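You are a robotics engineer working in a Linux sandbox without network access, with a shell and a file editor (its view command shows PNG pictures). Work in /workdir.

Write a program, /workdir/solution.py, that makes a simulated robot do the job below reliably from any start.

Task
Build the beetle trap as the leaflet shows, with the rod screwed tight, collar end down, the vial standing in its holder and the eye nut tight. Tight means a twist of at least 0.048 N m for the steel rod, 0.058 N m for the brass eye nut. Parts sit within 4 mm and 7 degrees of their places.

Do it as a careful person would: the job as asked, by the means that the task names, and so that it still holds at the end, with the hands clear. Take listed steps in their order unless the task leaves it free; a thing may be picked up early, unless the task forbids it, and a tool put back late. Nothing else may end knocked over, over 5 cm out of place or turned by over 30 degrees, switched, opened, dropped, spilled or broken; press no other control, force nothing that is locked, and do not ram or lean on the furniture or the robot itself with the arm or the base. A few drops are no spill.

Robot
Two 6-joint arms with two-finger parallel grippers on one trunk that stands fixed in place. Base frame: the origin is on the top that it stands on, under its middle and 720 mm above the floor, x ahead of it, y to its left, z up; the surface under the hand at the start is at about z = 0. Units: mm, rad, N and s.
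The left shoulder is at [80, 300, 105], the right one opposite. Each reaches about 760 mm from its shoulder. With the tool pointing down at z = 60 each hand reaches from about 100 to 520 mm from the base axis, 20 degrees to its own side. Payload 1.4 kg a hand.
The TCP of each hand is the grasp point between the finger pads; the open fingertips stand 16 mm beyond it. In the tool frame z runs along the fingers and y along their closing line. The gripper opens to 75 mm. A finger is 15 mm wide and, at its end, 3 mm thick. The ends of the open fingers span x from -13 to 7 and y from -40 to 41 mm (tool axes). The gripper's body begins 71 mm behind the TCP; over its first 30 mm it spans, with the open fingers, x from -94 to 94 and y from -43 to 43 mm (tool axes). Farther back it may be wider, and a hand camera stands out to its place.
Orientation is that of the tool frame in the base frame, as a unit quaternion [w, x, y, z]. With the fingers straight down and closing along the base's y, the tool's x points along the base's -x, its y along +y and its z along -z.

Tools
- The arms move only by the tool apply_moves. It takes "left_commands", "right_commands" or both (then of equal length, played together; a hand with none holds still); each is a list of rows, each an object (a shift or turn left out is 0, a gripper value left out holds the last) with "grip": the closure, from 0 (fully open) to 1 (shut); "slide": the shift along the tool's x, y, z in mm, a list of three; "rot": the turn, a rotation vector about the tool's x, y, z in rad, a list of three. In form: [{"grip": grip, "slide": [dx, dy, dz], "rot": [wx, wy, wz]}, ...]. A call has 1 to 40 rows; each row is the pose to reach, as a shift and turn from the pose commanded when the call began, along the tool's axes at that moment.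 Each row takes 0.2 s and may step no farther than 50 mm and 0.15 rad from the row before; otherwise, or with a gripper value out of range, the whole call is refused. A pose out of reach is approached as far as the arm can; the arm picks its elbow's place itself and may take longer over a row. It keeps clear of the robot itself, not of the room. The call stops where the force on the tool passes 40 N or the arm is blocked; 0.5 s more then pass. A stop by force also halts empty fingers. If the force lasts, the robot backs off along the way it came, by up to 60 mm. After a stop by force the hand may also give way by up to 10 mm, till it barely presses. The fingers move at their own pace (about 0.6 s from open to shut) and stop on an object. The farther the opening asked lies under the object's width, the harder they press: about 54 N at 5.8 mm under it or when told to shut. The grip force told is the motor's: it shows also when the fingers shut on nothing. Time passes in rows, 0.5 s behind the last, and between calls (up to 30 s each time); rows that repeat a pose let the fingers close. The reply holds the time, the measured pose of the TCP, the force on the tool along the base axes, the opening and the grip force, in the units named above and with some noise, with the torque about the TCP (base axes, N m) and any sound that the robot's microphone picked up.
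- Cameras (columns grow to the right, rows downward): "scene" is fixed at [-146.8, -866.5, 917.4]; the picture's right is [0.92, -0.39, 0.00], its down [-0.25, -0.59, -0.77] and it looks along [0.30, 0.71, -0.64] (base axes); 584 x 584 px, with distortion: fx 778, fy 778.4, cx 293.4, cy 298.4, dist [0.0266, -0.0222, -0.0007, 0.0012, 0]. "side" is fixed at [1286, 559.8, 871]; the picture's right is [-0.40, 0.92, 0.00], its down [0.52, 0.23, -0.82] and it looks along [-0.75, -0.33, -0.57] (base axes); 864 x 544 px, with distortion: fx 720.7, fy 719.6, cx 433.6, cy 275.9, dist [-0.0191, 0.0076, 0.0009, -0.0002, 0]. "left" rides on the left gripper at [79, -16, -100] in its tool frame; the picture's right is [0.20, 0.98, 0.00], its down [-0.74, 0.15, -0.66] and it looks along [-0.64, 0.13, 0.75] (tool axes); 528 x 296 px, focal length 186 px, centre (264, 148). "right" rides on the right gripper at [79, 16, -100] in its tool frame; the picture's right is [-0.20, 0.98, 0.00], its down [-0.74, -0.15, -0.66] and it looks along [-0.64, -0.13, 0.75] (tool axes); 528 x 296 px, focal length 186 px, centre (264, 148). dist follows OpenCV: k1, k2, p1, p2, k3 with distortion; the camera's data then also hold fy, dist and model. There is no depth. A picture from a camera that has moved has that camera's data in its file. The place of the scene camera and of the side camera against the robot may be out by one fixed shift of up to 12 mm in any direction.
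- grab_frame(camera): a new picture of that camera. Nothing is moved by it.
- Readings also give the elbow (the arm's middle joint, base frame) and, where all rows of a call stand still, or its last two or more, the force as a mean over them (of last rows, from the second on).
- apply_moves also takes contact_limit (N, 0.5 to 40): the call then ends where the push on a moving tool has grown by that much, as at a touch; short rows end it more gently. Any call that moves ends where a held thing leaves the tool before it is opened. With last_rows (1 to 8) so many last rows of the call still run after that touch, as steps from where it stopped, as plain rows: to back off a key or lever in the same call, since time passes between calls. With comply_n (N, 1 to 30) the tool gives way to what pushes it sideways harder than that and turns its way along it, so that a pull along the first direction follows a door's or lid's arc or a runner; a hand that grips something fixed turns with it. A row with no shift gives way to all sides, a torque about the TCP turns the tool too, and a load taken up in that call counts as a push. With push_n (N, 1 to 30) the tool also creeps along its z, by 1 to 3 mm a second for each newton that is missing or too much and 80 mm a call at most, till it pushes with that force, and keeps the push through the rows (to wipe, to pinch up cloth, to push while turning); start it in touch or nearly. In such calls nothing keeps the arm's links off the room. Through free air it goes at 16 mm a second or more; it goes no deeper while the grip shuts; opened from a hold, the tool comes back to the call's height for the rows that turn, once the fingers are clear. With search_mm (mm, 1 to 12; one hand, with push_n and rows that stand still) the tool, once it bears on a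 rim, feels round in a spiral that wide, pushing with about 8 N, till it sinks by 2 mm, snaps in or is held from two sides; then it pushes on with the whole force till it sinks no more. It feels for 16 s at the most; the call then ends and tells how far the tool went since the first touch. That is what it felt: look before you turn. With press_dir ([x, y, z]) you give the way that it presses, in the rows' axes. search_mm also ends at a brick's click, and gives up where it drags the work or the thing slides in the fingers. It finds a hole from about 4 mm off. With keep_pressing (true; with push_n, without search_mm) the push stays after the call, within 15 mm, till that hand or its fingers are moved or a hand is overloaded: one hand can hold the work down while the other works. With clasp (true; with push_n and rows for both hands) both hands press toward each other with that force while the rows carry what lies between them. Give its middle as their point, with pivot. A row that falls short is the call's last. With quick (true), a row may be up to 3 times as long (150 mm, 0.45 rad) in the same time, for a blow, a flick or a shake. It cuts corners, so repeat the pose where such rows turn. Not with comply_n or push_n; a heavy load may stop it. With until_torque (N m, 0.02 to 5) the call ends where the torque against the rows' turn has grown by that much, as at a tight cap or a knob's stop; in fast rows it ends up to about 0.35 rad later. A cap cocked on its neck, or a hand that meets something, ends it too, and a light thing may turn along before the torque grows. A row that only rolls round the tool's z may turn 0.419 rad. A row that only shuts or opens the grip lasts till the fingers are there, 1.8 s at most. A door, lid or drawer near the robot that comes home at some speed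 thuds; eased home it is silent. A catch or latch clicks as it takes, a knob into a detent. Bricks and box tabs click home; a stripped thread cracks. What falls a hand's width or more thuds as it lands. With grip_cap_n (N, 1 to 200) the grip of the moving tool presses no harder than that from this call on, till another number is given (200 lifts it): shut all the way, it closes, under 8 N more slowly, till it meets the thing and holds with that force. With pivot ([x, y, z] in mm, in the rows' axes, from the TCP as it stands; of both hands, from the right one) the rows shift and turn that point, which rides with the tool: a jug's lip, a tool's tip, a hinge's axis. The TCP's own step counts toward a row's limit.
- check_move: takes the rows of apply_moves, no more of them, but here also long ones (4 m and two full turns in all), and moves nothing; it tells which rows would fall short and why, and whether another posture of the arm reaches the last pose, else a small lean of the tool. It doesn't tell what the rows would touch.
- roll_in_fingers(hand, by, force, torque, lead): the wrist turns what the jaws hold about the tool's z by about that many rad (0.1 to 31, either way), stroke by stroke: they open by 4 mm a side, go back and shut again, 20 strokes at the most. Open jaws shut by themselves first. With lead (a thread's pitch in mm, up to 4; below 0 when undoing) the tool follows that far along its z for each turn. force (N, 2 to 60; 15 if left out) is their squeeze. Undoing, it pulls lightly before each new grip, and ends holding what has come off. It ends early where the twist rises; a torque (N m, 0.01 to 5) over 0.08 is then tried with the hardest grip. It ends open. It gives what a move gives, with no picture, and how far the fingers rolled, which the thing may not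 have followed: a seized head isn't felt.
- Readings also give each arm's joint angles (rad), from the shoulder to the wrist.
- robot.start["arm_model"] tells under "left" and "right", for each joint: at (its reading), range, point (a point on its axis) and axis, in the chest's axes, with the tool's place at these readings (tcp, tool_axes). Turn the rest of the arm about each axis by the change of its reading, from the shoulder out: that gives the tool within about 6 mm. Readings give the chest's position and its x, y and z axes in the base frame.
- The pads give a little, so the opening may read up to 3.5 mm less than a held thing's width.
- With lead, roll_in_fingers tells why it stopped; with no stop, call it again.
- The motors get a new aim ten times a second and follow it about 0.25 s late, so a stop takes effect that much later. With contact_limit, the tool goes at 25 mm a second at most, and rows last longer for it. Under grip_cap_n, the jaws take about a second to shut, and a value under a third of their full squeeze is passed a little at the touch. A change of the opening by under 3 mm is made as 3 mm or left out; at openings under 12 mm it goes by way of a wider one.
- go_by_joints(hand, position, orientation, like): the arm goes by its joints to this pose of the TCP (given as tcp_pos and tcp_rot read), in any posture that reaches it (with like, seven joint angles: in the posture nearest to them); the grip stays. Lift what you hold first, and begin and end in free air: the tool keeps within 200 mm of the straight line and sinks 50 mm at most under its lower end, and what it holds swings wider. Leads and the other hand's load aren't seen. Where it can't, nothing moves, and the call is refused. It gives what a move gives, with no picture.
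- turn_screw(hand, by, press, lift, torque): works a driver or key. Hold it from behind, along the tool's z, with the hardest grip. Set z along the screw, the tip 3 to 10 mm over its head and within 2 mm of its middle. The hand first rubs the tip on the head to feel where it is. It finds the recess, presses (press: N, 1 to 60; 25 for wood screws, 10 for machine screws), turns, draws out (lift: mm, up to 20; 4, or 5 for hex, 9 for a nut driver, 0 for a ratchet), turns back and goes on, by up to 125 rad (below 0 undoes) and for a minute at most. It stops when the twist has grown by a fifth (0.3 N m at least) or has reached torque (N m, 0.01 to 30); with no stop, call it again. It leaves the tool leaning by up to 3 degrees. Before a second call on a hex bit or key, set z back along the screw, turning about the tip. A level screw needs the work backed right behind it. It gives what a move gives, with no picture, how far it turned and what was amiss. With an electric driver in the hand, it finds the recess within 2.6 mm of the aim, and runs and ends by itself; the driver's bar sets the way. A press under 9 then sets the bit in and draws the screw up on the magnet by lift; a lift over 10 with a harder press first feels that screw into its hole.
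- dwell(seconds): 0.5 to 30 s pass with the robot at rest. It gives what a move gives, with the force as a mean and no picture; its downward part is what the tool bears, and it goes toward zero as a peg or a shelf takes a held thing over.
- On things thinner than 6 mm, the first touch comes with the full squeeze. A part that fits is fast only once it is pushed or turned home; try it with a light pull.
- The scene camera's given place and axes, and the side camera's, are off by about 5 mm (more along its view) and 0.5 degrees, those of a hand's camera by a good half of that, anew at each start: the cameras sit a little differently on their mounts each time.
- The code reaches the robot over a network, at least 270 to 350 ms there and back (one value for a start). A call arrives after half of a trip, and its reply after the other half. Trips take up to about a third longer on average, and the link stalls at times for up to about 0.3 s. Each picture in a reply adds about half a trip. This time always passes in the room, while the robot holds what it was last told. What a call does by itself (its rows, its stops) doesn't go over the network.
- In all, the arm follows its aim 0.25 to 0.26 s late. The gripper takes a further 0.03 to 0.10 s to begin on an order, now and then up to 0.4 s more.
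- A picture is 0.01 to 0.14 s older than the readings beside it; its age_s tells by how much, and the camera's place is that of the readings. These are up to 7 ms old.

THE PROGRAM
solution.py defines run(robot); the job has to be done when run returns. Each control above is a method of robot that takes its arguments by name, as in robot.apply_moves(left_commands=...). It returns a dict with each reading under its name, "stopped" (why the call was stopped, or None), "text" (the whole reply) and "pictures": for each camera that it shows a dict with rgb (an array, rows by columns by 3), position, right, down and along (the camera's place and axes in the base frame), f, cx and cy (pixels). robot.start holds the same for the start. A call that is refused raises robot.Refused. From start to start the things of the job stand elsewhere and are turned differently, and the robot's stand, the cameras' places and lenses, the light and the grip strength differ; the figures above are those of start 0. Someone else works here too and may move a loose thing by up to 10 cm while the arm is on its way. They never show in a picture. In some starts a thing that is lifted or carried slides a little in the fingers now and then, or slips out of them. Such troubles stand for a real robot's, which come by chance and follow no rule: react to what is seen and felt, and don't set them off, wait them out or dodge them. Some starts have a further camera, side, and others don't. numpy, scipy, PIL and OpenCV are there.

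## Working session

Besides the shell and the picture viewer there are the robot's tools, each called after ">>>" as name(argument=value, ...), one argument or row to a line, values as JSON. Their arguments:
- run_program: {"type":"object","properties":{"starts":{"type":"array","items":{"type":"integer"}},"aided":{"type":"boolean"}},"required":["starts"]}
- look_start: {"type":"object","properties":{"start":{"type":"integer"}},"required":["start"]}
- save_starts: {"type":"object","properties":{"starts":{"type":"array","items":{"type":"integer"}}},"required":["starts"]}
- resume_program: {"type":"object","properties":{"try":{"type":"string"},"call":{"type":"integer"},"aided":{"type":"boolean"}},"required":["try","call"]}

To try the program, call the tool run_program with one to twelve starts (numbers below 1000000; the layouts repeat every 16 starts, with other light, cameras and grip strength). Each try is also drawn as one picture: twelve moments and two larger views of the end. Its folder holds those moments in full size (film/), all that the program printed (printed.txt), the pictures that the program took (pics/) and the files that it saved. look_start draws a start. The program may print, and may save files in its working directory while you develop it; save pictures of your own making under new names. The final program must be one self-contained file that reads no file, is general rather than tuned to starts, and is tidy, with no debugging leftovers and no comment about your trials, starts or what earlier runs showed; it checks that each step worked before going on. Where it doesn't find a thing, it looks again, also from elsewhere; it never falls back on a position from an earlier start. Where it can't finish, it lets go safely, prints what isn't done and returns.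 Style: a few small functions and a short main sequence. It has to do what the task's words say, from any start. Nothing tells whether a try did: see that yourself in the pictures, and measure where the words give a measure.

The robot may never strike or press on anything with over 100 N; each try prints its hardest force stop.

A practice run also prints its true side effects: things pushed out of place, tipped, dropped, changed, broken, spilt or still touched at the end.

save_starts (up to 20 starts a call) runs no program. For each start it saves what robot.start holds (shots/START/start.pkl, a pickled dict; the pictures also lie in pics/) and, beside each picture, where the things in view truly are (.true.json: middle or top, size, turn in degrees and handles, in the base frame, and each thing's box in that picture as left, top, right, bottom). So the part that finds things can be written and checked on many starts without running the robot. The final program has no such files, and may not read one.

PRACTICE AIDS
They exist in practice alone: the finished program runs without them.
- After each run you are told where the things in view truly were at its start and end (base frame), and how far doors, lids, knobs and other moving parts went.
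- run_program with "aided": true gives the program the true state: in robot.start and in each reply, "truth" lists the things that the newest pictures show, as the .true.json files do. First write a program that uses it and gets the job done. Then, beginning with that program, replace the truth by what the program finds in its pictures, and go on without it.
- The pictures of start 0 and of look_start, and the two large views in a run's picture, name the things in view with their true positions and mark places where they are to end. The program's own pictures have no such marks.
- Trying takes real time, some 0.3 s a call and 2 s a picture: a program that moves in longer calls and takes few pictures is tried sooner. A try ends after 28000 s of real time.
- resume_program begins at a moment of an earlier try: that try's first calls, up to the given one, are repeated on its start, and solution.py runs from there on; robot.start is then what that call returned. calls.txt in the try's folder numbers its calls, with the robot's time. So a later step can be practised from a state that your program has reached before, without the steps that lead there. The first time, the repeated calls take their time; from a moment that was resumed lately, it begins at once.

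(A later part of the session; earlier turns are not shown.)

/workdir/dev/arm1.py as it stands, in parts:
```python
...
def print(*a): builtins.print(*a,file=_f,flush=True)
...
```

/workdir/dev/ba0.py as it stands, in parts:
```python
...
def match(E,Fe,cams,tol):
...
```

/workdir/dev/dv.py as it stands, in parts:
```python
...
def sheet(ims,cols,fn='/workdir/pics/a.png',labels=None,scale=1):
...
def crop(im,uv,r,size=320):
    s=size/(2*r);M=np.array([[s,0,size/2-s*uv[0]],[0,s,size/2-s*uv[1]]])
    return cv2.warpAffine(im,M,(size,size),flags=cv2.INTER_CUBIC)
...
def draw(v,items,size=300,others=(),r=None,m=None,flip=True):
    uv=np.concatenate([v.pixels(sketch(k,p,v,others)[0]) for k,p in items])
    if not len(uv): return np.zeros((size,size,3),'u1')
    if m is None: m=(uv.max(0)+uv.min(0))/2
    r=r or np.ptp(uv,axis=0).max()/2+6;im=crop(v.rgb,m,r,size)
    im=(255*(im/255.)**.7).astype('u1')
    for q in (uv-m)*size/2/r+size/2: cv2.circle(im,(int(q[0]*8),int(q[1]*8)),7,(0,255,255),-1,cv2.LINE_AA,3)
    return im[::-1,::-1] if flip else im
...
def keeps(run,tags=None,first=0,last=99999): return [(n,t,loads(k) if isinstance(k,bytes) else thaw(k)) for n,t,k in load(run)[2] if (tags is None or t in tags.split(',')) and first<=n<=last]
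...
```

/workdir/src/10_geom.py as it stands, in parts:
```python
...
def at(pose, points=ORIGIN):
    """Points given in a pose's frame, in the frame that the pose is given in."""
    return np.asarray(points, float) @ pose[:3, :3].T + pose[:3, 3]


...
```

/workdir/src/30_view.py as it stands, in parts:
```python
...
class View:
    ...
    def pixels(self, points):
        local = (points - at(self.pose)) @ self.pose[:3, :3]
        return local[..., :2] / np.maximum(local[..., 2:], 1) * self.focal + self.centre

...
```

>>> run_program(
  starts=[0,2,3,5],
  aided=true,
)

```text
start 0: the program ran to its end; ended at 1502 s after 745 calls; force stops 0; side effects: none; picture: runs/030_start0/film.png
truly, at the start (base frame, mm): white collecting cup middle [319.0, 96.0, 25.0], turned -5.0 degrees; green strainer middle [417.0, -284.0, 12.0], turned -86.0 degrees; black spacer middle [162.0, -109.0, 8.0], turned -149.0 degrees; red funnel middle [195.0, 373.0, 21.0], turned -144.0 degrees; black spacer middle [90.0, 37.0, 8.0], turned -151.0 degrees; red funnel middle [365.0, 352.0, 24.0], turned -90.0 degrees; black spacer middle [310.0, -285.0, 8.0], turned 102.0 degrees; red funnel middle [410.0, 527.0, 16.0], turned 107.0 degrees; yellow lure holder middle [219.0, 113.0, 19.0], turned 29.0 degrees; brown lure vial middle [293.0, -195.0, 24.0], turned 61.0 degrees; white rain roof middle [420.0, -42.0, 19.0], turned -176.0 degrees; steel rod middle [367.0, 271.0, 24.0], turned -90.0 degrees; brass eye nut middle [550.0, -134.0, 9.0], turned 132.0 degrees; funnel board middle [365.0, 360.0, 15.0], turned -90.0 degrees; roof board middle [365.0, -130.0, 15.0], turned -90.0 degrees; beetle trap leaflet middle [616.0, 115.0, 133.0], turned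 -90.0 degrees
truly, at the end (base frame, mm): white collecting cup middle [342.0, 97.0, 25.0], turned 161.0 degrees; green strainer middle [342.0, 97.0, 33.0], turned 175.0 degrees; black spacer middle [343.0, 97.0, 145.0], turned 95.0 degrees; red funnel middle [342.0, 97.0, 169.0], turned -69.0 degrees; black spacer middle [343.0, 97.0, 49.0], turned 122.0 degrees; red funnel middle [343.0, 97.0, 73.0], turned 79.0 degrees; black spacer middle [342.0, 97.0, 97.0], turned 3.0 degrees; red funnel middle [342.0, 97.0, 121.0], turned -133.0 degrees; yellow lure holder middle [353.0, 85.0, 203.0], turned -48.0 degrees; brown lure vial middle [361.0, 78.0, 204.0], turned -76.0 degrees; white rain roof middle [342.0, 97.0, 233.0], turned 40.0 degrees; steel rod middle [342.0, 97.0, 133.0], turned 40.0 degrees; brass eye nut middle [342.0, 97.0, 266.0], turned -178.0 degrees; funnel board middle [365.0, 360.0, 15.0], turned -90.0 degrees; corn mill crank middle [160.0, -579.0, 185.0], turned to -0.0 degrees (shut 0.0, open 360.0); roof board middle [365.0, -130.0, 15.0], turned -90.0 degrees
truly, parts that move: corn mill crank turns from 0 (shut) to 360 (open) degrees: -0 at the start, -0 to -0 on the way, -0 at the end

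start 2: the program ran to its end; ended at 1084 s after 579 calls; force stops 0; side effects: none; picture: runs/030_start2/film.png
truly, at the start (base frame, mm): white collecting cup middle [296.0, 97.0, 25.0], turned -54.0 degrees; green strainer middle [113.0, -106.0, 8.0], turned -84.0 degrees; black spacer middle [286.0, -86.0, 16.0], turned 142.0 degrees; red funnel middle [237.0, 371.0, 24.0], turned -132.0 degrees; black spacer middle [287.0, -130.0, 16.0], turned -30.0 degrees; red funnel middle [365.0, 302.0, 24.0], turned -90.0 degrees; black spacer middle [302.0, -330.0, 8.0], turned 91.0 degrees; red funnel middle [434.0, 423.0, 24.0], turned 109.0 degrees; yellow lure holder middle [500.0, -316.0, 24.0], turned -96.0 degrees; brown lure vial middle [267.0, -281.0, 24.0], turned -34.0 degrees; white rain roof middle [430.0, -135.0, 19.0], turned -90.0 degrees; steel rod middle [367.0, 221.0, 24.0], turned -90.0 degrees; brass eye nut middle [481.0, -10.0, 9.0], turned -169.0 degrees; funnel board middle [365.0, 310.0, 15.0], turned -90.0 degrees; roof board middle [365.0, -180.0, 15.0], turned -90.0 degrees; beetle trap leaflet middle [616.0, 65.0, 133.0], turned -90.0 degrees
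truly, at the end (base frame, mm): white collecting cup middle [290.0, 108.0, 25.0], turned -94.0 degrees; green strainer middle [290.0, 109.0, 33.0], turned -46.0 degrees; black spacer middle [290.0, 108.0, 96.0], turned 157.0 degrees; red funnel middle [289.0, 109.0, 73.0], turned 145.0 degrees; black spacer middle [289.0, 108.0, 144.0], turned -31.0 degrees; red funnel middle [289.0, 108.0, 120.0], turned -131.0 degrees; black spacer middle [290.0, 109.0, 49.0], turned 168.0 degrees; red funnel middle [290.0, 108.0, 168.0], turned 53.0 degrees; yellow lure holder middle [285.0, 123.0, 203.0], turned 108.0 degrees; brown lure vial middle [282.0, 134.0, 204.0], turned 15.0 degrees; white rain roof middle [290.0, 108.0, 233.0], turned -87.0 degrees; steel rod middle [290.0, 108.0, 133.0], turned -167.0 degrees; brass eye nut middle [290.0, 108.0, 273.0], turned 164.0 degrees; roof board middle [365.0, -180.0, 15.0], turned -90.0 degrees; funnel board middle [365.0, 310.0, 15.0], turned -90.0 degrees; corn mill crank middle [160.0, -629.0, 185.0], turned to -0.0 degrees (shut 0.0, open 360.0)
truly, parts that move: corn mill crank turns from 0 (shut) to 360 (open) degrees: -0 at the start, -0 to -0 on the way, -0 at the end
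Trouble: the left arm finds no way to [311. 294. 321.].
Trouble: the left arm can't reach [289. 155. 284.].
Trouble: the left arm can't reach [289. 155. 284.].
Trouble: the left arm can't reach [289. 155. 284.].

start 3: the program ran to its end; ended at 1629 s after 765 calls; force stops 0; side effects: none; picture: runs/030_start3/film.png
truly, at the start (base frame, mm): white collecting cup middle [367.0, -166.0, 25.0], turned -82.0 degrees; green strainer middle [305.0, -409.0, 16.0], turned -41.0 degrees; black spacer middle [232.0, -132.0, 8.0], turned -74.0 degrees; red funnel middle [194.0, 110.0, 21.0], turned -105.0 degrees; black spacer middle [290.0, -312.0, 16.0], turned -175.0 degrees; red funnel middle [336.0, 62.0, 24.0], turned 47.0 degrees; black spacer middle [252.0, -569.0, 8.0], turned 85.0 degrees; red funnel middle [442.0, 239.0, 16.0], turned 151.0 degrees; yellow lure holder middle [456.0, -519.0, 27.0], turned -75.0 degrees; brown lure vial middle [292.0, -544.0, 24.0], turned -164.0 degrees; white rain roof middle [430.0, -385.0, 19.0], turned -90.0 degrees; steel rod middle [367.0, -29.0, 24.0], turned -90.0 degrees; brass eye nut middle [192.0, -577.0, 9.0], turned -112.0 degrees; roof board middle [365.0, -430.0, 15.0], turned -90.0 degrees; beetle trap leaflet middle [616.0, -185.0, 133.0], turned -90.0 degrees; funnel board middle [365.0, 60.0, 15.0], turned -90.0 degrees
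truly, at the end (base frame, mm): white collecting cup middle [364.0, -165.0, 25.0], turned -141.0 degrees; green strainer middle [365.0, -164.0, 33.0], turned -14.0 degrees; black spacer middle [365.0, -164.0, 49.0], turned -120.0 degrees; red funnel middle [364.0, -165.0, 169.0], turned -165.0 degrees; black spacer middle [364.0, -164.0, 97.0], turned -172.0 degrees; red funnel middle [364.0, -165.0, 121.0], turned 9.0 degrees; black spacer middle [364.0, -165.0, 145.0], turned 154.0 degrees; red funnel middle [365.0, -164.0, 73.0], turned 120.0 degrees; yellow lure holder middle [350.0, -172.0, 203.0], turned -152.0 degrees; brown lure vial middle [340.0, -177.0, 204.0], turned -107.0 degrees; white rain roof middle [365.0, -164.0, 233.0], turned -78.0 degrees; steel rod middle [364.0, -165.0, 133.0], turned -134.0 degrees; brass eye nut middle [364.0, -165.0, 266.0], turned -25.0 degrees; roof board middle [365.0, -430.0, 15.0], turned -90.0 degrees; beetle trap leaflet middle [616.0, -185.0, 133.0], turned -90.0 degrees; funnel board middle [365.0, 60.0, 15.0], turned -90.0 degrees
truly, parts that move: mailer right inner wall turns from 90 (shut) to 0 (open) degrees: 0 at the start, 0 to 0 on the way, 0 at the end; mailer right outer wall turns from 90 (shut) to 0 (open) degrees: 0 at the start, 0 to 0 on the way, 0 at the end; corn mill crank turns from 0 (shut) to 360 (open) degrees: -0 at the start, -0 to -0 on the way, -0 at the end

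start 5: the program ran to its end; ended at 1600 s after 815 calls; force stops 0; side effects: none; picture: runs/030_start5/film.png
truly, at the start (base frame, mm): white collecting cup middle [390.0, 62.0, 25.0], turned -79.0 degrees; green strainer middle [238.0, 114.0, 8.0], turned 41.0 degrees; black spacer middle [190.0, -228.0, 9.0], turned -89.0 degrees; red funnel middle [199.0, 362.0, 22.0], turned -77.0 degrees; black spacer middle [149.0, -347.0, 8.0], turned -41.0 degrees; red funnel middle [407.0, 297.0, 24.0], turned 171.0 degrees; black spacer middle [248.0, -295.0, 16.0], turned 81.0 degrees; red funnel middle [341.0, 466.0, 16.0], turned -158.0 degrees; yellow lure holder middle [335.0, -280.0, 27.0], turned 108.0 degrees; brown lure vial middle [256.0, -333.0, 16.0], turned 18.0 degrees; white rain roof middle [430.0, -135.0, 19.0], turned -90.0 degrees; steel rod middle [367.0, 221.0, 24.0], turned -90.0 degrees; brass eye nut middle [195.0, -54.0, 12.0], turned 145.0 degrees; funnel board middle [365.0, 310.0, 15.0], turned -90.0 degrees; roof board middle [365.0, -180.0, 15.0], turned -90.0 degrees; beetle trap leaflet middle [616.0, 65.0, 133.0], turned -90.0 degrees
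truly, at the end (base frame, mm): white collecting cup middle [394.0, 56.0, 25.0], turned -173.0 degrees; green strainer middle [394.0, 56.0, 33.0], turned 34.0 degrees; black spacer middle [393.0, 55.0, 145.0], turned -6.0 degrees; red funnel middle [394.0, 56.0, 73.0], turned 135.0 degrees; black spacer middle [393.0, 56.0, 49.0], turned 89.0 degrees; red funnel middle [394.0, 56.0, 169.0], turned 117.0 degrees; black spacer middle [394.0, 55.0, 97.0], turned 99.0 degrees; red funnel middle [394.0, 55.0, 121.0], turned 119.0 degrees; yellow lure holder middle [385.0, 69.0, 203.0], turned 123.0 degrees; brown lure vial middle [379.0, 78.0, 204.0], turned 18.0 degrees; white rain roof middle [394.0, 55.0, 233.0], turned -104.0 degrees; steel rod middle [394.0, 56.0, 133.0], turned 143.0 degrees; brass eye nut middle [394.0, 56.0, 266.0], turned -92.0 degrees; funnel board middle [365.0, 310.0, 15.0], turned -90.0 degrees; roof board middle [365.0, -180.0, 15.0], turned -90.0 degrees; corn mill crank middle [160.0, -629.0, 185.0], turned to -0.0 degrees (shut 0.0, open 360.0)
truly, parts that move: corn mill crank turns from 0 (shut) to 360 (open) degrees: -0 at the start, -0 to -0 on the way, -0 at the end
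Trouble: the spacer has been moved.
```

```bash
cd /workdir; for s in 0 2; do echo "#### $s"; W=150 ./lg 030_start$s "stroke\|inspect\|chosen\|gripped\|last look\|sunk\|reply.*thud" | sed 's/ cpu [0-9]*//' ; done
```

```text
#### 0
[0] ===== 0 find the parts t 0 14:03
[63] ===== 1 stand the rod in the cup t 127.9 14:06
[84] gauge rod [0.62 0.58] part [-1.22 -0.25 0.78 -0.11 0.07 0.5] trap [-0.21 1.09 -0.36] off 0.6,-1,1.2 t0/0 0.3,-0.5,-0.4 t0/0
[90] gauge rod [0.67 0.55] part [-0.36 -0.99 0.43 -0.12 0.26 -0.56] trap [0.32 -0.58 0.82] off 1.5,-1.9,1.4 t1/0 0.6,-1.1,0.5 t0/0
[92] feel 0 [0. 0. 0.] [5.29 -2.96 0.71]
[93] feel 1 [-5.29 2.96 -0.] [-0.15 -0.17 -2.18]
[94] feel 2 [-5.94 3.88 0.] [-0.42 0.11 -2.06]
[95] feel 3 [-5.39 2.21 0.] [-0.54 -0.09 -2.17]
[96] feel 4 [-3.7 3.81 0.] [-0.24 0.04 -3.07]
[97] feel 5 [-5.62 3.39 0.] [-0.71 0.21 -2.87]
[98] feel 6 [-2.84 1.86 0.] [-0.75 0.06 -5.52]
[105] standing rod [-0.01 -0.01 3.95] [0.62 0.69 0.49] off 0.8,-0.4,-122.4 t0/0
[105] ===== 2 screw the rod tight t 216 14:07
[174] tightened rod 3.2 0.09 [0.02 0.02 0.06 0.09 0.12 0.17]
[175] ===== 3 put on the strainer t 370.4 14:09
[196] gauge strainer [0.63 0.82] part [0.78 1. -1.41 -0.94 -0.54 0.06] trap [0.94 -3.79 1.09] off 0.3,-2.9,1 t1/2 -0,-2.8,1.1 t0/0
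[199] gauge strainer [0.65 0.8] part [-0.08 0.43 -0.28 -0.45 -0.56 -0.09] trap [0.78 0.49 -0.96] off 0.4,-3,1.1 t1/1 0.7,-2.3,0.1 t0/0
[204] feel 0 [0. 0. 0.] [-0.31 0.1 -9.12]
[207] lowered [0.33 -0.33 123.01] [0.6 0.2 0.5]
[212] standing strainer [-1.31 1.13 1.91] [0.7 0.63 0.94] off -0.5,-0.7,1.6 t0/0
[212] ===== 4 put on the first spacer t 433.6 14:10
[232] gauge spacer [0.77 0.72] part [0.94 -0.11 0.35 -0.39 0.52 -0.1] trap [0.58 0.19 -0.1] off 2.6,-1.1,0.5 t1/0 1.3,-0.7,-0.1 t0/0
[235] gauge spacer [0.78 0.63] part [0.4 -0.14 -0.22 -0.49 -0.72 -0.42] trap [-0.26 0. 1.93] off 3,-1.1,0.1 t1/1 1.1,-0.7,1.8 t0/0
[237] feel 0 [0. 0. 0.] [1.07 -0.54 -8.66]
[240] lowered [1.62 -0.61 119.99] [2.9 -1. 2.2]
[244] standing spacer [0.04 -0.14 -0.62] [0.68 0.75 0.5] off 1,-0.5,-1 t0/0
[244] ===== 5 put on the first funnel t 495.4 14:11
[252] searching funnel [364. 350.31 0.] 2
[271] gauge funnel [0.74 0.76] part [0.31 -0.58 -0.75 0.23 0.35 -0.17] trap [-0.52 -0.05 -0.15] off 0.3,-1.4,0.3 t1/1 0.3,-0.5,-0.2 t0/0
[274] gauge funnel [0.73 0.77] part [0. -0.48 -0.18 -0.02 -0.06 -0.3] trap [0.78 -0.18 -0.87] off 0.5,-1.7,-0.1 t0/0 1.1,-0.7,-1 t0/0
[279] feel 0 [0. 0. 0.] [0.32 -0.16 -7.84]
[282] lowered [0.25 0.84 80.07] [0.7 -1.8 0.7]
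[286] standing funnel [-0.53 1.27 0.9] [0.69 0.75 0.85] off 1.4,1.4,0.5 t0/0
[286] ===== 6 put on the second spacer t 569 14:13
[307] gauge spacer [0.79 0.76] part [-0.96 -1.01 1.01 -0.63 1.44 -0.11] trap [-0.41 -1.53 -0.43] off 1.8,-0.8,-0.4 t2/1 1.7,-0.5,-0.4 t0/0
[311] gauge spacer [0.73 0.77] part [-0.03 -0.48 0.08 -0.47 0.86 0.11] trap [0.06 0.05 0.3] off 2.7,-0.7,0.7 t1/1 1.7,-0.5,-0.1 t0/0
[313] feel 0 [0. 0. 0.] [-0.57 -0.68 -7.61]
[316] lowered [0.48 -0.41 63.31] [-0.5 -0.8 -0.8]
[321] standing spacer [1.14 -1.06 -1.15] [0.57 0.82 0.22] off 1.7,-1.6,-1.1 t0/0
[321] ===== 7 put on the second funnel t 631.9 14:14
[341] gauge funnel [0.73 0.8] part [-0.07 -1.16 -0.62 0.32 0.05 -0.46] trap [0.01 0.69 -0.19] off -0.4,-0.9,0.5 t1/1 1.1,-0.4,-0.2 t0/0
[344] gauge funnel [0.74 0.76] part [0.34 -0.26 -0.04 0.13 0.05 0.28] trap [0.28 -0.08 -0.51] off 0.2,-0.7,-0.3 t0/0 1.4,-0.5,-0.7 t0/0
[347] feel 0 [0. 0. 0.] [3.11 -2.74 0.26]
[348] feel 1 [-3.11 2.74 -0.] [1.93 -0.82 0.38]
[349] feel 2 [-5.85 4.3 -0.] [0.03 0.51 -0.49]
[350] feel 3 [-5.74 2.24 0.] [0.18 0.3 -0.89]
[351] feel 4 [-4.76 3.45 0.] [-0.15 0.57 -1.21]
[352] feel 5 [-6. 2.5 0.] [-2.08 0.47 -2.12]
[353] feel 6 [-1.85 0.7 0.] [-0.99 -0.26 -5.43]
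[356] lowered [-0.64 0.29 36.28] [1.1 -0.3 1.8]
[360] standing funnel [-1.35 1.04 2.26] [0.63 0.71 0.93] off -0.5,0.2,0.6 t0/0
[360] ===== 8 put on the third spacer t 703.7 14:15
[379] gauge spacer [0.7 0.72] part [0.32 0.3 0.96 0.71 0.2 -0.07] trap [3.23 -1.59 -0.57] off 3.3,-1.3,-0.2 t1/0 2.5,-1.2,-0.6 t0/0
[382] gauge spacer [0.71 0.75] part [0.28 0.12 -0. -0.28 -0.66 -0.14] trap [-0.72 0.25 -0.61] off 2.9,-1.3,-0.1 t1/0 1.7,-1,-1.2 t0/0
[384] feel 0 [0. 0. 0.] [0.28 0.08 -7.84]
[387] lowered [0.7 0.51 23.86] [1. -1.2 1.1]
[391] standing spacer [0.23 -1.14 -0.89] [0.73 0.77 0.2] off 1.7,0.8,0.4 t0/0
[391] ===== 9 put on the third funnel t 767.3 14:16
[409] gauge funnel [0.71 0.76] part [0.86 -1.03 -1.02 0.3 -0.16 1.28] trap [-0.41 -1.59 -0.08] off 0.1,-1.1,0.4 t1/1 1,-0.4,-0.1 t0/0
[412] gauge funnel [0.68 0.78] part [0.56 -0.73 -0.35 0.07 -0.1 0.28] trap [0.19 -0.54 -0.26] off 0.3,-1.9,0.8 t1/1 1.2,-1,-0.3 t0/0
[415] feel 0 [0. 0. 0.] [-0.31 0.84 -7.]
[418] lowered [0.11 -0.09 0.55] [2. -0.8 1.8]
[422] standing funnel [-0.95 -0.1 0.77] [0.6 0.72 0.92] off -1.5,-1,1.1 t0/0
[422] ===== 10 put on the holder t 828.8 14:18
[442] gauge holder [0.7 0.73] part [-0.46 0.46 0.75 0.18 -0.08 -7.65] trap [2.67 0.47 0.59] off 1.3,-0.8,0.4 t1/1 2,-0.4,0.6 t0/0
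[446] gauge holder [0.74 0.73] part [0.02 -0.58 0. -0.64 -0.2 -2.73] trap [-0.47 -0.02 0.03] off 1.8,-0.2,0.8 t0/1 1.5,-0.4,0.6 t0/0
[448] feel 0 [0. 0. 0.] [0.06 0.63 -5.18]
[451] lowered [0.53 0.13 -0.05] [1.6 -1.8 2.]
[455] standing holder [0.11 -0.69 -1.1] [0.52 0.86 0.85] off 0.4,-1.5,-0.2 t1/2
[455] ===== 11 stand the vial in the holder t 895.2 14:19
[475] gauge vial [0.65 0.69] part [0.78 -0.19 0.63 0.52 -1.69 0.05] trap [-0. 0.74 -1.11] off 1.7,-1,0.3 t1/0 2.3,-0.5,-1.1 t0/0
[478] gauge vial [0.63 0.64] part [-0.27 -0.26 -0.19 -0.97 0.65 -0.01] trap [0.31 -0.35 -0.15] off 1.1,-1.4,0.4 t1/1 2.6,-0.8,-1.3 t0/0
[480] feel 0 [0. 0. 0.] [-0.36 1.24 -8.3]
[486] standing vial [-0.02 0.88 -1.03] [0.65 0.76 0.54] off 0.6,-0.1,0.4 t1/3
[486] ===== 12 put on the roof t 948 14:20
[508] gauge roof [0.57 0.63] part [0.15 0.29 -0.66 -0.47 0.17 0.11] trap [1.16 -0.11 1.94] off 2.4,-1.1,0.6 t0/0 2.5,-0.1,1.9 t0/0
[511] gauge roof [0.64 0.65] part [-0.38 -0.23 -0.08 0.21 0.4 0.05] trap [-0.84 0.23 -2.16] off 2.1,-1.6,0.5 t1/0 1.7,0.2,-0.2 t0/0
[514] feel 0 [0. 0. 0.] [0.17 1.01 0.29]
[515] feel 1 [-0.17 -1.01 -0.] [0.06 1.01 -0.]
[516] feel 2 [-1.04 -1.28 0.] [0.06 0.98 0.19]
[517] feel 3 [-0.97 -3.81 -0.] [-0.23 0.4 0.04]
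[518] feel 4 [0.42 -2.7 -0.] [-0.19 0.56 -0.16]
[519] feel 5 [-1.55 -3.64 0.] [-0.32 0.37 0.03]
[520] feel 6 [0.85 -5.33 -0.] [-0.2 0.43 0.06]
[521] feel 7 [0.35 -3.16 -0.] [-0.54 -0.8 -0.79]
[522] feel 8 [-0.46 -4.94 0.] [-0.51 -2.14 -3.83]
[525] lowered [0.36 -0.02 0.67] [1.9 3.5 3.]
[530] standing roof [0.35 0.53 0.36] [0.53 0.8 0.86] off 1.5,0.1,0.7 t2/2
[530] ===== 13 set the eye nut on the rod t 1014.5 14:21
[537] relay to [255.02 -71.17 23.75]
[572] gauge eye nut [0.69 0.55] part [-0.59 -0.53 0.49 0.71 0.58 7.58] trap [0.44 -0.21 1.01] off 2.6,1.5,0.8 t1/1 1.6,0.1,1 t0/0
[575] gauge eye nut [0.66 0.54] part [0.37 -0.08 -0.27 1.05 0.63 12.23] trap [0.19 0.22 -0.89] off 3,0.7,-0.7 t1/1 1.8,0.3,0.1 t0/0
[579] feel 0 [0. 0. 0.] [0.46 0.73 -0.44]
[580] feel 1 [-0.46 -0.73 0.] [0.29 0.6 -1.05]
[581] feel 2 [-1.56 -0.59 0.] [0.38 0.42 -2.64]
[582] feel 3 [-1.8 -2.56 0.] [-0.12 -0.14 -3.96]
[589] standing eye nut [1.16 -1.35 5.86] [0.56 0.66 0.77] off 1.5,-1,-1.5 t1/0
[589] ===== 14 screw the eye nut tight t 1124.8 14:24
[743] tightened eye nut 7.47 0.10666666666666666 [0.12 0.19 0.1 0.13 0.2 inf]
[744] ===== 15 [] t 1499.3 14:40
[745] real 2209
#### 2
[0] ===== 0 find the parts t 0 14:03
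[63] ===== 1 stand the rod in the cup t 123.9 14:06
[84] gauge rod [0.69 0.63] part [1.08 -0.11 -0.35 0.26 0.02 1.72] trap [-1.08 1.03 -0.05] off -0.9,-1.4,1.8 t1/0 -0.2,-1.3,-0 t0/0
[89] gauge rod [0.67 0.61] part [0.75 -0.28 -0.06 -0.13 0.39 -0.1] trap [0.5 0.03 -0.16] off 0.5,-1.6,1.1 t1/0 0.3,-1.3,-0.2 t0/0
[94] feel 0 [0. 0. 0.] [-0.48 -0.3 -4.66]
[101] standing rod [-0.96 0.87 5.23] [0.68 0.63 0.] off -0.6,-1,-121.3 t0/0
[101] ===== 2 screw the rod tight t 208.6 14:07
[170] tightened rod 3.2 0.04 [0.04 -0.08 0.02 0.07 0.12 0.21]
[171] ===== 3 put on the strainer t 360.3 14:09
[190] gauge strainer [0.7 0.61] part [0.34 -1.73 0.07 0.41 0.15 -0.34] trap [2.3 7.2 0.82] off -2.8,-1.1,0.9 t1/1 5,-5.5,0.8 t0/0
[193] gauge strainer [0.7 0.76] part [0.68 -0.19 -0.67 0.57 -0.34 0.04] trap [-6. 3.95 1.] off -1.8,-1.3,0.6 t1/1 -1,-1.5,1.8 t0/0
[196] gauge strainer [0.74 0.71] part [0.77 -0.12 -0.06 -0.1 -0.05 0.03] trap [0. -0.18 0.97] off -1.9,-1.2,0.3 t0/0 -1,-1.7,2.8 t0/0
[200] feel 0 [0. 0. 0.] [-0.95 0.66 -6.48]
[203] lowered [-1.62 0.81 132.71] [1.2 -1.2 0.7]
[207] standing strainer [-1.2 1.04 2.15] [0.71 0.64 0.93] off -1.4,-0.9,1.7 t1/0
[207] ===== 4 put on the first spacer t 426.3 14:10
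[227] gauge spacer [0.78 0.76] part [0.01 -0.23 1.14 -0.13 1.29 -0.09] trap [0.18 -0.32 -0.18] off 1,-1.8,0.2 t2/1 -0.2,-2.3,-0.2 t0/0
[230] gauge spacer [0.76 0.79] part [-0.1 0.13 0.75 0.96 -1.33 -0.03] trap [0.19 0.68 1.89] off 0.1,-1.4,1.5 t1/1 -0,-1.6,1.7 t0/0
[235] feel 0 [0. 0. 0.] [-0.67 0.89 -2.55]
[236] feel 1 [0.67 -0.89 0.] [-0.63 0.96 -2.75]
[237] feel 2 [0.49 -1.11 0.] [0.07 0.42 -4.03]
[240] lowered [0.3 0.82 113.84] [2.5 4.4 2.6]
[245] standing spacer [0.91 -0.15 -1.15] [0.69 0.72 0.48] off 1.2,-1.3,-1.8 t0/0
[245] ===== 5 put on the first funnel t 493.7 14:11
[264] gauge funnel [0.76 0.68] part [-0.04 -0.52 -1.38 -0.39 -0.41 0.02] trap [-1.1 -0.73 0.67] off -1.1,-2.2,-0 t0/1 -1,-1.8,0.7 t0/0
[267] gauge funnel [0.74 0.73] part [0.16 -0.59 0.02 0.02 -0.09 0.7] trap [0.47 -0.34 -1.4] off -0.9,-2.1,-0.1 t0/1 -0.5,-2.2,-0.7 t0/0
[270] feel 0 [0. 0. 0.] [0.16 -0.1 -7.96]
[273] lowered [-0.74 0.95 84.39] [1.5 -0.9 1.3]
[277] standing funnel [-1.26 1.19 1.07] [0.64 0.72 0.79] off 0,1,0.4 t0/0
[277] ===== 6 put on the second spacer t 552.7 14:12
[297] gauge spacer [0.72 0.72] part [-0.22 0.59 0.82 0.09 -0.2 -0.08] trap [0.44 -2.87 -0.76] off 1.8,-2.9,-0.9 t1/0 0.6,-2.9,-0.8 t0/0
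[300] gauge spacer [0.71 0.72] part [-0.19 0.18 0.49 0.31 0.63 0.11] trap [-0.14 0.41 0.23] off 1.7,-2.2,0.2 t1/0 0.5,-2.5,-0.5 t0/0
[303] feel 0 [0. 0. 0.] [0.25 -0.88 -6.41]
[306] lowered [-0.04 -0.06 71.4] [1.5 0. 0.6]
[310] standing spacer [-0.8 -0.99 0.61] [0.54 0.76 0.15] off -0.7,-1.4,-0.6 t0/0
[310] ===== 7 put on the second funnel t 617.9 14:13
[330] gauge funnel [0.76 0.8] part [0.21 -0.36 -0.48 0.34 -0.11 0.36] trap [0.23 -1.74 -0.02] off -0.9,-2.5,0.2 t0/0 -0.7,-2.3,-0 t0/0
[333] gauge funnel [0.75 0.75] part [0.16 0.06 -0.04 -0.13 -0.05 -0.09] trap [-0.41 -0.22 2.32] off -0.6,-2,0.1 t0/0 -1.1,-2.5,2.3 t0/0
[335] feel 0 [0. 0. 0.] [-0.2 0.6 -6.78]
[338] lowered [-0.64 0.09 37.] [2.1 -1. 2.3]
[342] standing funnel [-1.08 0.23 -0.03] [0.64 0.76 0.91] off -0.6,-0.9,0.3 t0/0
[342] ===== 8 put on the third spacer t 674.2 14:14
[362] gauge spacer [0.77 0.72] part [-0.1 1.13 0.43 0.09 -2.57 -0.19] trap [0.22 0. -0.25] off 1.9,-2.7,-0.6 t2/2 1,-3,-0.3 t0/0
[365] gauge spacer [0.78 0.75] part [-0.25 0.2 0.07 0.14 -0.24 0.04] trap [-0.5 -0.35 -0.14] off 1.8,-3,-0 t1/1 0.5,-3.4,-0.4 t0/0
[368] feel 0 [0. 0. 0.] [1. -1.02 -1.39]
[369] feel 1 [-1. 1.02 0.] [0.62 0.6 -4.61]
[372] lowered [0.15 0.87 23.11] [4.1 -2.5 4.7]
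[376] standing spacer [-0.64 -0.17 -0.18] [0.65 0.76 0.17] off -1.6,-0.8,1 t0/0
[376] ===== 9 put on the third funnel t 738.1 14:16
[395] gauge funnel [0.77 0.75] part [-0.2 -0.26 -0.61 0.31 0.09 0.06] trap [-0.83 0.26 -0.4] off -0.8,-2.6,0.3 t1/1 -0.9,-2.1,-0.4 t0/0
[398] gauge funnel [0.77 0.77] part [-0.18 -0.07 -0.07 -0.08 0.12 0.14] trap [0.8 -0.16 1.] off -0.2,-2.6,0.4 t1/1 -0.1,-2.3,0.6 t0/0
[402] feel 0 [0. 0. 0.] [2.55 -1.35 -1.14]
[403] feel 1 [-2.55 1.35 0.] [1.61 -0.58 -1.54]
[404] feel 2 [-4.98 2.68 0.] [-0.99 0.85 -5.1]
[407] lowered [-0.13 0.3 0.28] [0.6 -2.6 3.7]
[411] standing funnel [-0.77 0.95 -0.35] [0.6 0.76 0.91] off -1.4,-0,1.1 t0/0
[411] ===== 10 put on the holder t 798.7 14:17
[433] gauge holder [0.79 0.74] part [-0.34 -2.38 0.73 -3.97 1.37 4.67] trap [-0.76 1.29 -0.08] off 0.3,-0.7,0.4 t5/5 -0.1,-1.8,-0.1 t0/0
[436] gauge holder [0.79 0.79] part [0.02 0.44 0.23 0.38 -0.27 -0.04] trap [0.57 -0.18 0.35] off 0.9,-1.8,0.8 t1/1 0.5,-1.9,0.3 t0/0
[441] feel 0 [0. 0. 0.] [-0.39 1.14 -10.74]
[443] reply apply_moves 852.8 {'left hand out of reach, approached as far as the arm can': 'row 1 (row 1: the arm would meet the other arm; short by 1
[445] reply apply_moves 854.9 {'left hand out of reach, approached as far as the arm can': 'row 1 (row 1: the arm would meet the other arm; short by 1
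[447] reply apply_moves 856.9 {'left hand out of reach, approached as far as the arm can': 'row 1 (row 1: the arm would meet the other arm; short by 1
[449] reply apply_moves 858.9 {'left hand out of reach, approached as far as the arm can': 'row 1 (row 1: the arm would meet the other arm; short by 1
[449] TROUBLE lower Trouble('the left arm finds no way to [311. 294. 321.]') [('lower', 1561), ('park', 984), ('travel', 950)]
[455] standing holder [1.07 -1.77 -1.08] [0.66 0.8 0.81] off 0.9,-1.8,-0.6 t2/3
[455] ===== 11 stand the vial in the holder t 871 14:18
[475] gauge vial [0.72 0.69] part [-0.34 -0.36 0.32 0.09 -0.14 0.16] trap [0.18 -0.57 -1.06] off -0.4,-3.1,-0.2 t1/1 0.2,-2.9,-1.1 t0/0
[478] gauge vial [0.73 0.67] part [-0.38 -0.19 -0. -0.57 0.3 0.1] trap [0.27 -0.07 -0.01] off 0.1,-2.9,-0.1 t1/1 0.5,-3,-1.1 t0/0
[482] feel 0 [0. 0. 0.] [-1.08 -0.68 -7.11]
[488] standing vial [-1.03 -1.05 8.33] [0.58 0.34 0.54] off 10.4,-2.3,8.9 t0/3
[488] ===== 12 put on the roof t 931.1 14:19
[510] gauge roof [0.68 0.63] part [-0.36 -0. 0.76 -0.1 0.09 0.22] trap [1.64 -1. -0.99] off -0.3,-2.4,0.1 t0/0 1.6,-3.1,-1 t0/0
[513] gauge roof [0.74 0.6] part [0.43 0.02 0. -0.16 0.1 0.] trap [-1.06 0.65 0.48] off 0.1,-2.7,0.6 t0/0 0.5,-2.5,-0.5 t0/0
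[515] feel 0 [0. 0. 0.] [0.21 0.1 -7.35]
[518] lowered [0.44 -0.7 0.65] [-0.1 -1.4 3.3]
[522] standing roof [0.07 -1.36 0.93] [0.44 0.8 0.37] off 1.5,-0.9,0.5 t2/2
[522] ===== 13 set the eye nut on the rod t 989.5 14:20
[543] gauge eye nut [0.52 0.73] part [-0.26 1.78 -1.73 3.36 2.52 -2.18] trap [-0.7 -2.45 -0.22] off -0.2,-1.2,-1.8 t4/9 -0.6,-2.3,-0.2 t0/0
[547] gauge eye nut [0.6 0.73] part [-1.02 -0.48 0.17 -0.98 -0.18 0.87] trap [0.16 0.47 0.4] off -1.8,-1.5,-1 t1/5 -0.4,-1.8,0.2 t0/0
[552] feel 0 [0. 0. 0.] [1.23 0.56 -0.89]
[553] feel 1 [-1.23 -0.56 0.] [1.31 0.54 -0.76]
[554] feel 2 [-3.35 -0.36 0.] [0.01 0.21 -1.49]
[555] feel 3 [-3.23 -2.12 0.] [-0.52 -0.32 -2.51]
[556] feel 4 [-1.55 -0.28 0.] [0.01 0.3 -3.84]
[563] standing eye nut [0.26 -0.96 6.47] [0.78 0.65 0.72] off 0.9,-1.8,-1.6 t1/0
[563] ===== 14 screw the eye nut tight t 1059.7 14:22
[564] TROUBLE tighten Trouble("the left arm can't reach [289. 155. 284.]") [('tighten', 1687), ('travel', 940)]
[565] spy [([290, 108, 25], -94, 0)]
[570] find_trap 2 0.58 [-0.55 0.02 -0.1] off 0.3,-0.8,-0.1 t0/0
[571] TROUBLE tighten Trouble("the left arm can't reach [289. 155. 284.]") [('tighten', 1687), ('travel', 940)]
[572] spy [([290, 108, 25], -94, 0)]
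[577] find_trap 2 0.59 [0.31 -0.18 0.02] off 0.7,-1,0 t0/0
[578] TROUBLE tighten Trouble("the left arm can't reach [289. 155. 284.]") [('tighten', 1687), ('travel', 940)]
[579] spy [([290, 108, 25], -94, 0)]
[579] real 1147
```

View /workdir/runs/030_start0/film.png

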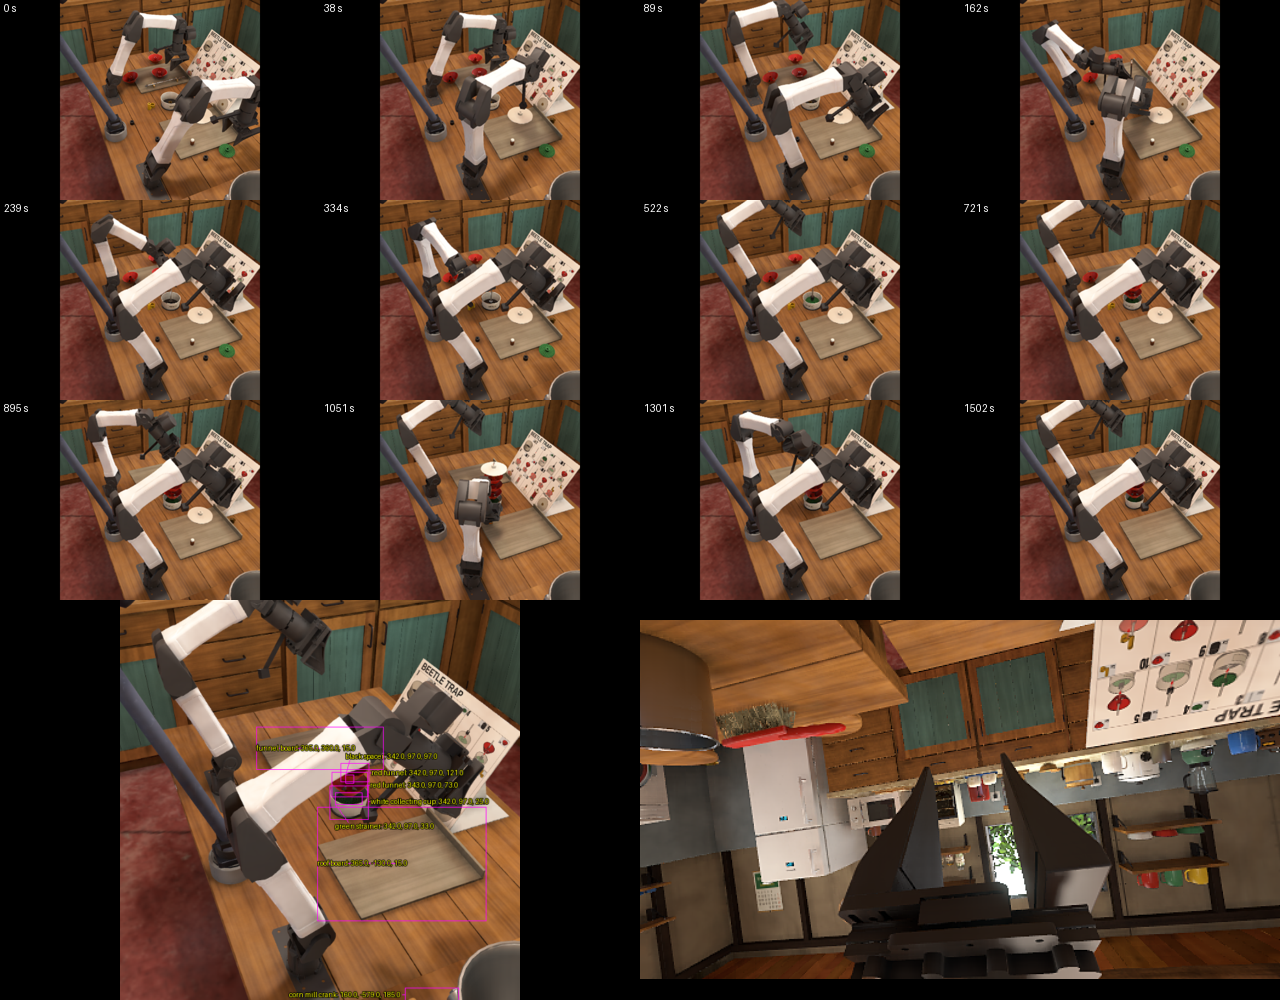

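```bash
cd /workdir && cat > an <<'E'
#!/usr/bin/env python3
"""an RUN : anomalies of all starts of a run"""
import sys,re,glob
def nums(s): return [float(x) for x in re.findall(r'-?\d+\.?\d*',s)]
for f in sorted(glob.glob(f'/workdir/runs/{sys.argv[1]}*/out.txt'),key=lambda f:nums(f)):
    print('##',f.split('/')[3]);feels=[];step=0;ng=0;last=''
    for l in open(f):
        l=re.sub(r' +',' ',l.strip()).replace('[ ','[').replace(' ]',']');m=re.match(r'\[(\d+)\] (\S+)',l)
        if not m: print(l[:150]);continue
        k=m[2];B=[nums(b) for b in re.findall(r'\[([^\[\]]*)\]',l)[1:]];show=False
        if k=='=====': step=int(l.split()[2]);ng=0;last=l
        elif k=='gauge': ng+=1;show=min(B[0])<.52 or max(map(abs,B[1][:3]))>3 or max(map(abs,B[1][3:5]))>5 or max(map(abs,B[2]))>5 or ng>3
        elif k=='feel':
            n=int(l.split()[2])
            if n==0:feels.append(0)
            feels[-1]=n
        elif k=='standing': show=B[1][0]<.42 or B[1][1]<.55 or abs(B[0][2]-5*('rod' in l or 'nut' in l))>3
        elif k=='inspect': show=float(re.search(r'\] (-?[\d.]+) ',l[8:])[1])<.8
        elif k=='last': show=max(map(abs,B[0]))>4 or B[1][0]<.42 or B[1][1]<.3
        elif k=='reply': show='thud' not in l or step>7
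        elif k in('TROUBLE','REFUSED','spy','find_trap','tightened','searching','!'): show=True
        elif k=='real': print('feels',''.join(map(str,feels)),last[:60],l)
        if show: print(f' {step}',re.sub(r'(\d)\.(?=[ \]])',r'\1',l.replace('hand out of reach, approached as far as the arm can','short').replace('reply apply_moves',''))[:190])
E
chmod +x an; ./an 030_start3;./an 030_start5; for s in 0 3 5; do grep "stroke" runs/030_start$s/out.txt | tail -7 | sed 's/  */ /g';echo; done; grep "would meet" runs/030_start2/out.txt | head -2; sed -n '/^\[42[0-9]\]/,/^\[442\]/p' runs/030_start2/out.txt | grep "vantage\|chosen"
```

```text
## 030_start3
 0 [63] inspect cup ['right', 'right'] 0.79 [0.49 0.82] off 0.3,1.2,-0.4 t1/0
 1 [105] standing rod [-1.17 -0.13 3.21] [0.39 0.59 0] off 2.2,0.7,-124.9 t1/0
 2 [174] tightened rod 3.2 0.09 [0.06 0.06 0.09 0.11 0.14 0.17]
 3 [207] standing strainer [-1.37 -1.26 3.2] [0.65 0.55 0.93] off -1.5,-0.2,3.1 t1/0
 7 [329] last look [2.65 -4.08 -0.75] [0.62 0.78] off 1.6,-2.0,-0.8 t0/0
 10 [424] inspect holder ['right', 'right'] 0.79 [0.49 0.8] off 2.7,-0.3,2.1 t1/0
 10 [429] last look [-1.94 0.23 -4.95] [0.47 0.82] off 0.7,-0.0,-2.8 t1/0
 10 [439] gauge holder [0.7 0.76] part [2.87 -1.08 3.25 -0.1 -0.76 -1.41] trap [1.55 -0.27 -1.24] off 1.7,-0.2,-1.1 t1/2 0.4,0.7,-1.2 t0/0
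 11 [477] gauge vial [0.5 0.64] part [-0.09 0.33 0.41 0.61 0.14 -0.12] trap [0.66 -0.7 0.14] off 1.1,0.4,0.6 t1/1 1.1,0.4,-1.2 t0/0
 13 [548] inspect eye nut ['right', 'right'] 0.64 [0.34 0.78] off -4.1,-2.7,0.3 t91/90
 13 [552] searching eye nut [197.41 -606.75 0] 2
 13 [556] inspect eye nut ['right', 'right'] 0.67 [0.37 0.77] off -2.5,-2.2,-1.3 t92/90
 13 [560] searching eye nut [130 -600 0] 2
 13 [564] inspect eye nut ['right', 'right'] 0.65 [0.35 0.73] off -3.5,-4.6,-1.5 t90/90
 13 [568] searching eye nut [330 -600 0] 2
 13 [572] searching eye nut [130 -400 0] 2
 13 [576] inspect eye nut ['right', 'right'] 0.65 [0.35 0.74] off -5.4,-2.6,1.0 t89/90
 13 [580] searching eye nut [330 -400 0] 2
 13 [584] inspect eye nut ['right', 'right'] 0.76 [0.46 0.77] off -3.7,-2.5,0.4 t89/90
 13 [600] gauge eye nut [0.62 0.49] part [-1.28 -0.46 0.43 -2.29 0.1 -1.43] trap [2.82 0.79 0.36] off 2.1,3.6,-0.2 t2/2 0.5,0.4,0.4 t0/0
 14 [763] tightened eye nut 6.93 0.08 [0 0 -0.02 0.17 0.09 0.2]
feels 400070000413 [764] ===== 15 [] t 1625.2 cpu 138 14:44 [765] real 2446 cpu 138
## 030_start5
 1 [84] gauge rod [0.59 0.48] part [-3.08 0.19 -1.32 -0.07 0.75 1.9] trap [-0.73 1.2 -0.08] off 1.8,-0.0,1.8 t1/0 0.2,1.2,-0.1 t0/0
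 1 [90] gauge rod [0.6 0.51] part [-0.77 -0.77 -0.09 -0.28 0.1 -0.76] trap [-0.11 -0.11 -0.49] off 1.0,0.2,0.9 t0/1 0.1,1.1,-0.6 t0/0
 2 [178] tightened rod 3.2 0.095 [0.07 0.05 0.1 0.09 0.13 0.19]
 3 [218] standing strainer [-1.44 1.42 3.2] [0.62 0.54 0.93] off -1.7,2.0,3.3 t1/0
 4 [230] last look [-0.74 -0.18 0.02] [0.04 0] off 10.3,57.5,0.4 t1/0
 4 [230] TROUBLE mount Trouble('the spacer has been moved') [('mount', 1619), ('stack', 1625), ('fetch', 1460), ('bring_closer', 1437), ('take', 1367)]
 4 [231] spy [([390.0, 56.0, 25.0], -153.0, 0)]
 4 [236] find_trap 2 0.59 [2.82 -0.99 -0.14] off 3.6,-0.4,-0.1 t0/0
 4 [241] inspect spacer ['right', 'right'] 0.14 [0.09 0.1] off -4.1,36.3,9.6 t92/0
 4 [245] searching spacer [149.01 -347.31 0] 2
 8 [443] gauge spacer [0.58 0.7] part [0.2 -0.03 -0.02 -0.22 -0.69 0.09] trap [-0.63 -0.06 -1.2] off 2.6,0.9,-0.3 t1/179 3.1,0.6,-0.5 t0/0
 12 [579] gauge roof [0.51 0.63] part [-0.51 -1.15 -0.41 -0.89 -0.35 -2.21] trap [0.75 0.65 -1.5] off -0.8,0.9,-1.2 t1/0 1.6,1.5,-1.5 t0/0
 12 [582] gauge roof [0.48 0.58] part [0.13 -0.13 0.6 0.07 -0.13 -0.09] trap [-0.17 -0.25 0.5] off -1.0,1.1,0.0 t0/1 1.4,1.2,-1.0 t0/0
 12 [597] gauge roof [0.47 0.53] part [0.21 0.34 0.02 0.11 -0.02 -0.01] trap [-0.08 -0.39 0.29] off -0.6,1.1,0.1 t0/1 1.4,0.8,-0.7 t0/0
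 12 [614] gauge roof [0.48 0.57] part [0.43 -0.05 -0.13 -0.13 -0.36 -0.22] trap [-0.13 0.5 -0.12] off -0.3,1.1,-0.5 t1/1 1.2,1.3,-0.8 t0/0
 13 [657] gauge eye nut [0.5 0.5] part [0.83 1.91 2.06 11.09 -7.25 6.21] trap [-2.63 -3.8 1.13] off 0.1,-1.0,-0.3 t13/4 -0.8,-2.8,0.7 t0/0
 13 [661] gauge eye nut [0.57 0.6] part [0.3 -3.44 -0.46 -13.57 4.35 5.68] trap [1.99 3.68 0.79] off 1.5,0.1,0.1 t14/16 1.2,0.9,1.5 t0/0
 13 [664] gauge eye nut [0.58 0.55] part [-0.59 -0.04 0.27 -2.28 3.04 1.41] trap [0.66 0.45 -2.03] off 2.0,1.4,-1.1 t4/2 1.8,1.3,-0.6 t0/0
 14 [813] tightened eye nut 6.93 0.105 [0.17 0.11 0.11 0.08 0.1 0.27]
feels 9600009905009960 [814] ===== 15 [] t 1596.1 cpu 108 14:43 [815] real 2405 cpu 108
[725] stroke 23.2 5 [-3.89 -0.64 -2.59] [-4.8 1.3 -0.4] 0.16
[726] stroke 22.0 5 [-5.98 -1.29 -3.97] [-3.5 -1.5 0.9] 0.1
[732] stroke 27.2 5 [-0.56 4.11 -3.51] [-0.9 1.2 0.5] 0.1
[733] stroke 22.6 5 [-1.98 1.77 -7.63] [-1.5 -1.2 2.9] 0.27
[734] stroke 23.4 5 [ 2.56 4.05 -7.9 ] [-5. -0.5 0.8] 0.23
[740] stroke 23.0 5 [-2.16 6.62 -2.1 ] [-0.6 -2.7 8.4] 0.34
[741] stroke 23.4 5 [ 5.93 7.21 -3. ] [ 3.7 -2.3 8.3] 0.16

[746] stroke 22.8 0 [ 0.45 0.38 -0.2 ] [-0.1 -4.9 0.6] 0.17
[751] stroke 22.8 5 [ 0.04 -0.01 -0.18] [2.6 0.1 7.6] 0.07
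[752] stroke 22.8 5 [ 0.39 0.45 -0.43] [-2.7 -5.6 -0.1] 0.14
[753] stroke 22.8 5 [ 0.13 0.2 -0.56] [ 0.2 -2.8 1.8] 0.07
[759] stroke 22.8 5 [-0.69 -0.11 -1.1 ] [ 1.5 -1.8 6.3] 0.1
[760] stroke 23.1 5 [-0.94 0.49 -2.02] [-0.3 -2.6 3. ] 0.31
[761] stroke 22.8 5 [ 0.09 0.96 -2.99] [ 0. -4. 0.9] 0.19

[796] stroke 22.7 0 [ 1.08 -0.6 -1.11] [ 7.5 -0.7 5.8] 0.08
[801] stroke 22.7 5 [-0.05 0.48 -2.05] [ 2.1 -1.3 5.9] 0.11
[802] stroke 22.7 5 [ 0.57 1.23 -2.35] [-0.2 0.2 4.2] 0.11
[803] stroke 22.7 5 [ 0.75 1.04 -2.04] [-3. -0.5 1.8] 0.08
[809] stroke 22.7 5 [ 0.27 0.08 -1.36] [ 2.3 -4.7 10. ] 0.15
[810] stroke 22.9 5 [ 0.96 1.26 -2.04] [-5.2 0.7 0.2] 0.29
[811] stroke 22.6 5 [ 2.24 2.65 -3.1 ] [-9.5 0.2 0. ] 0.36

[443]   reply apply_moves 852.8 {'left hand out of reach, approached as far as the arm can': 'row 1 (row 1: the arm would meet the other arm; short by 13.0 mm and 0.122 rad)'}
[445]   reply apply_moves 854.9 {'left hand out of reach, approached as far as the arm can': 'row 1 (row 1: the arm would meet the other arm; short by 10.0 mm and 0.087 rad)'}
[430] vantage 1.0 [ 53.97   5.99 130.61   8.79  45.09 -44.75] 22.06841418970488
```

```bash
cd /workdir && ./py - <<'E'
from dv import *
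I=[];L=[]
for s in (0,2,3,5):
    for n,t,k in keeps(f'030_start{s}','standing'):
        sh,p=k['items'][0]
        if sh.name=='vial':
            v=k['v'][0];m=v.pixels(at(p,sh.middle))
            I+=[(255*(crop(v.rgb,m,50,280)/255.)**.7).astype('u1')[::-1,::-1],draw(v,k['items'],280,k['items'],50,m)];L+=['',f'{s} {n}']
sheet(I,4,labels=L)
E
```

```text
(no output)
```

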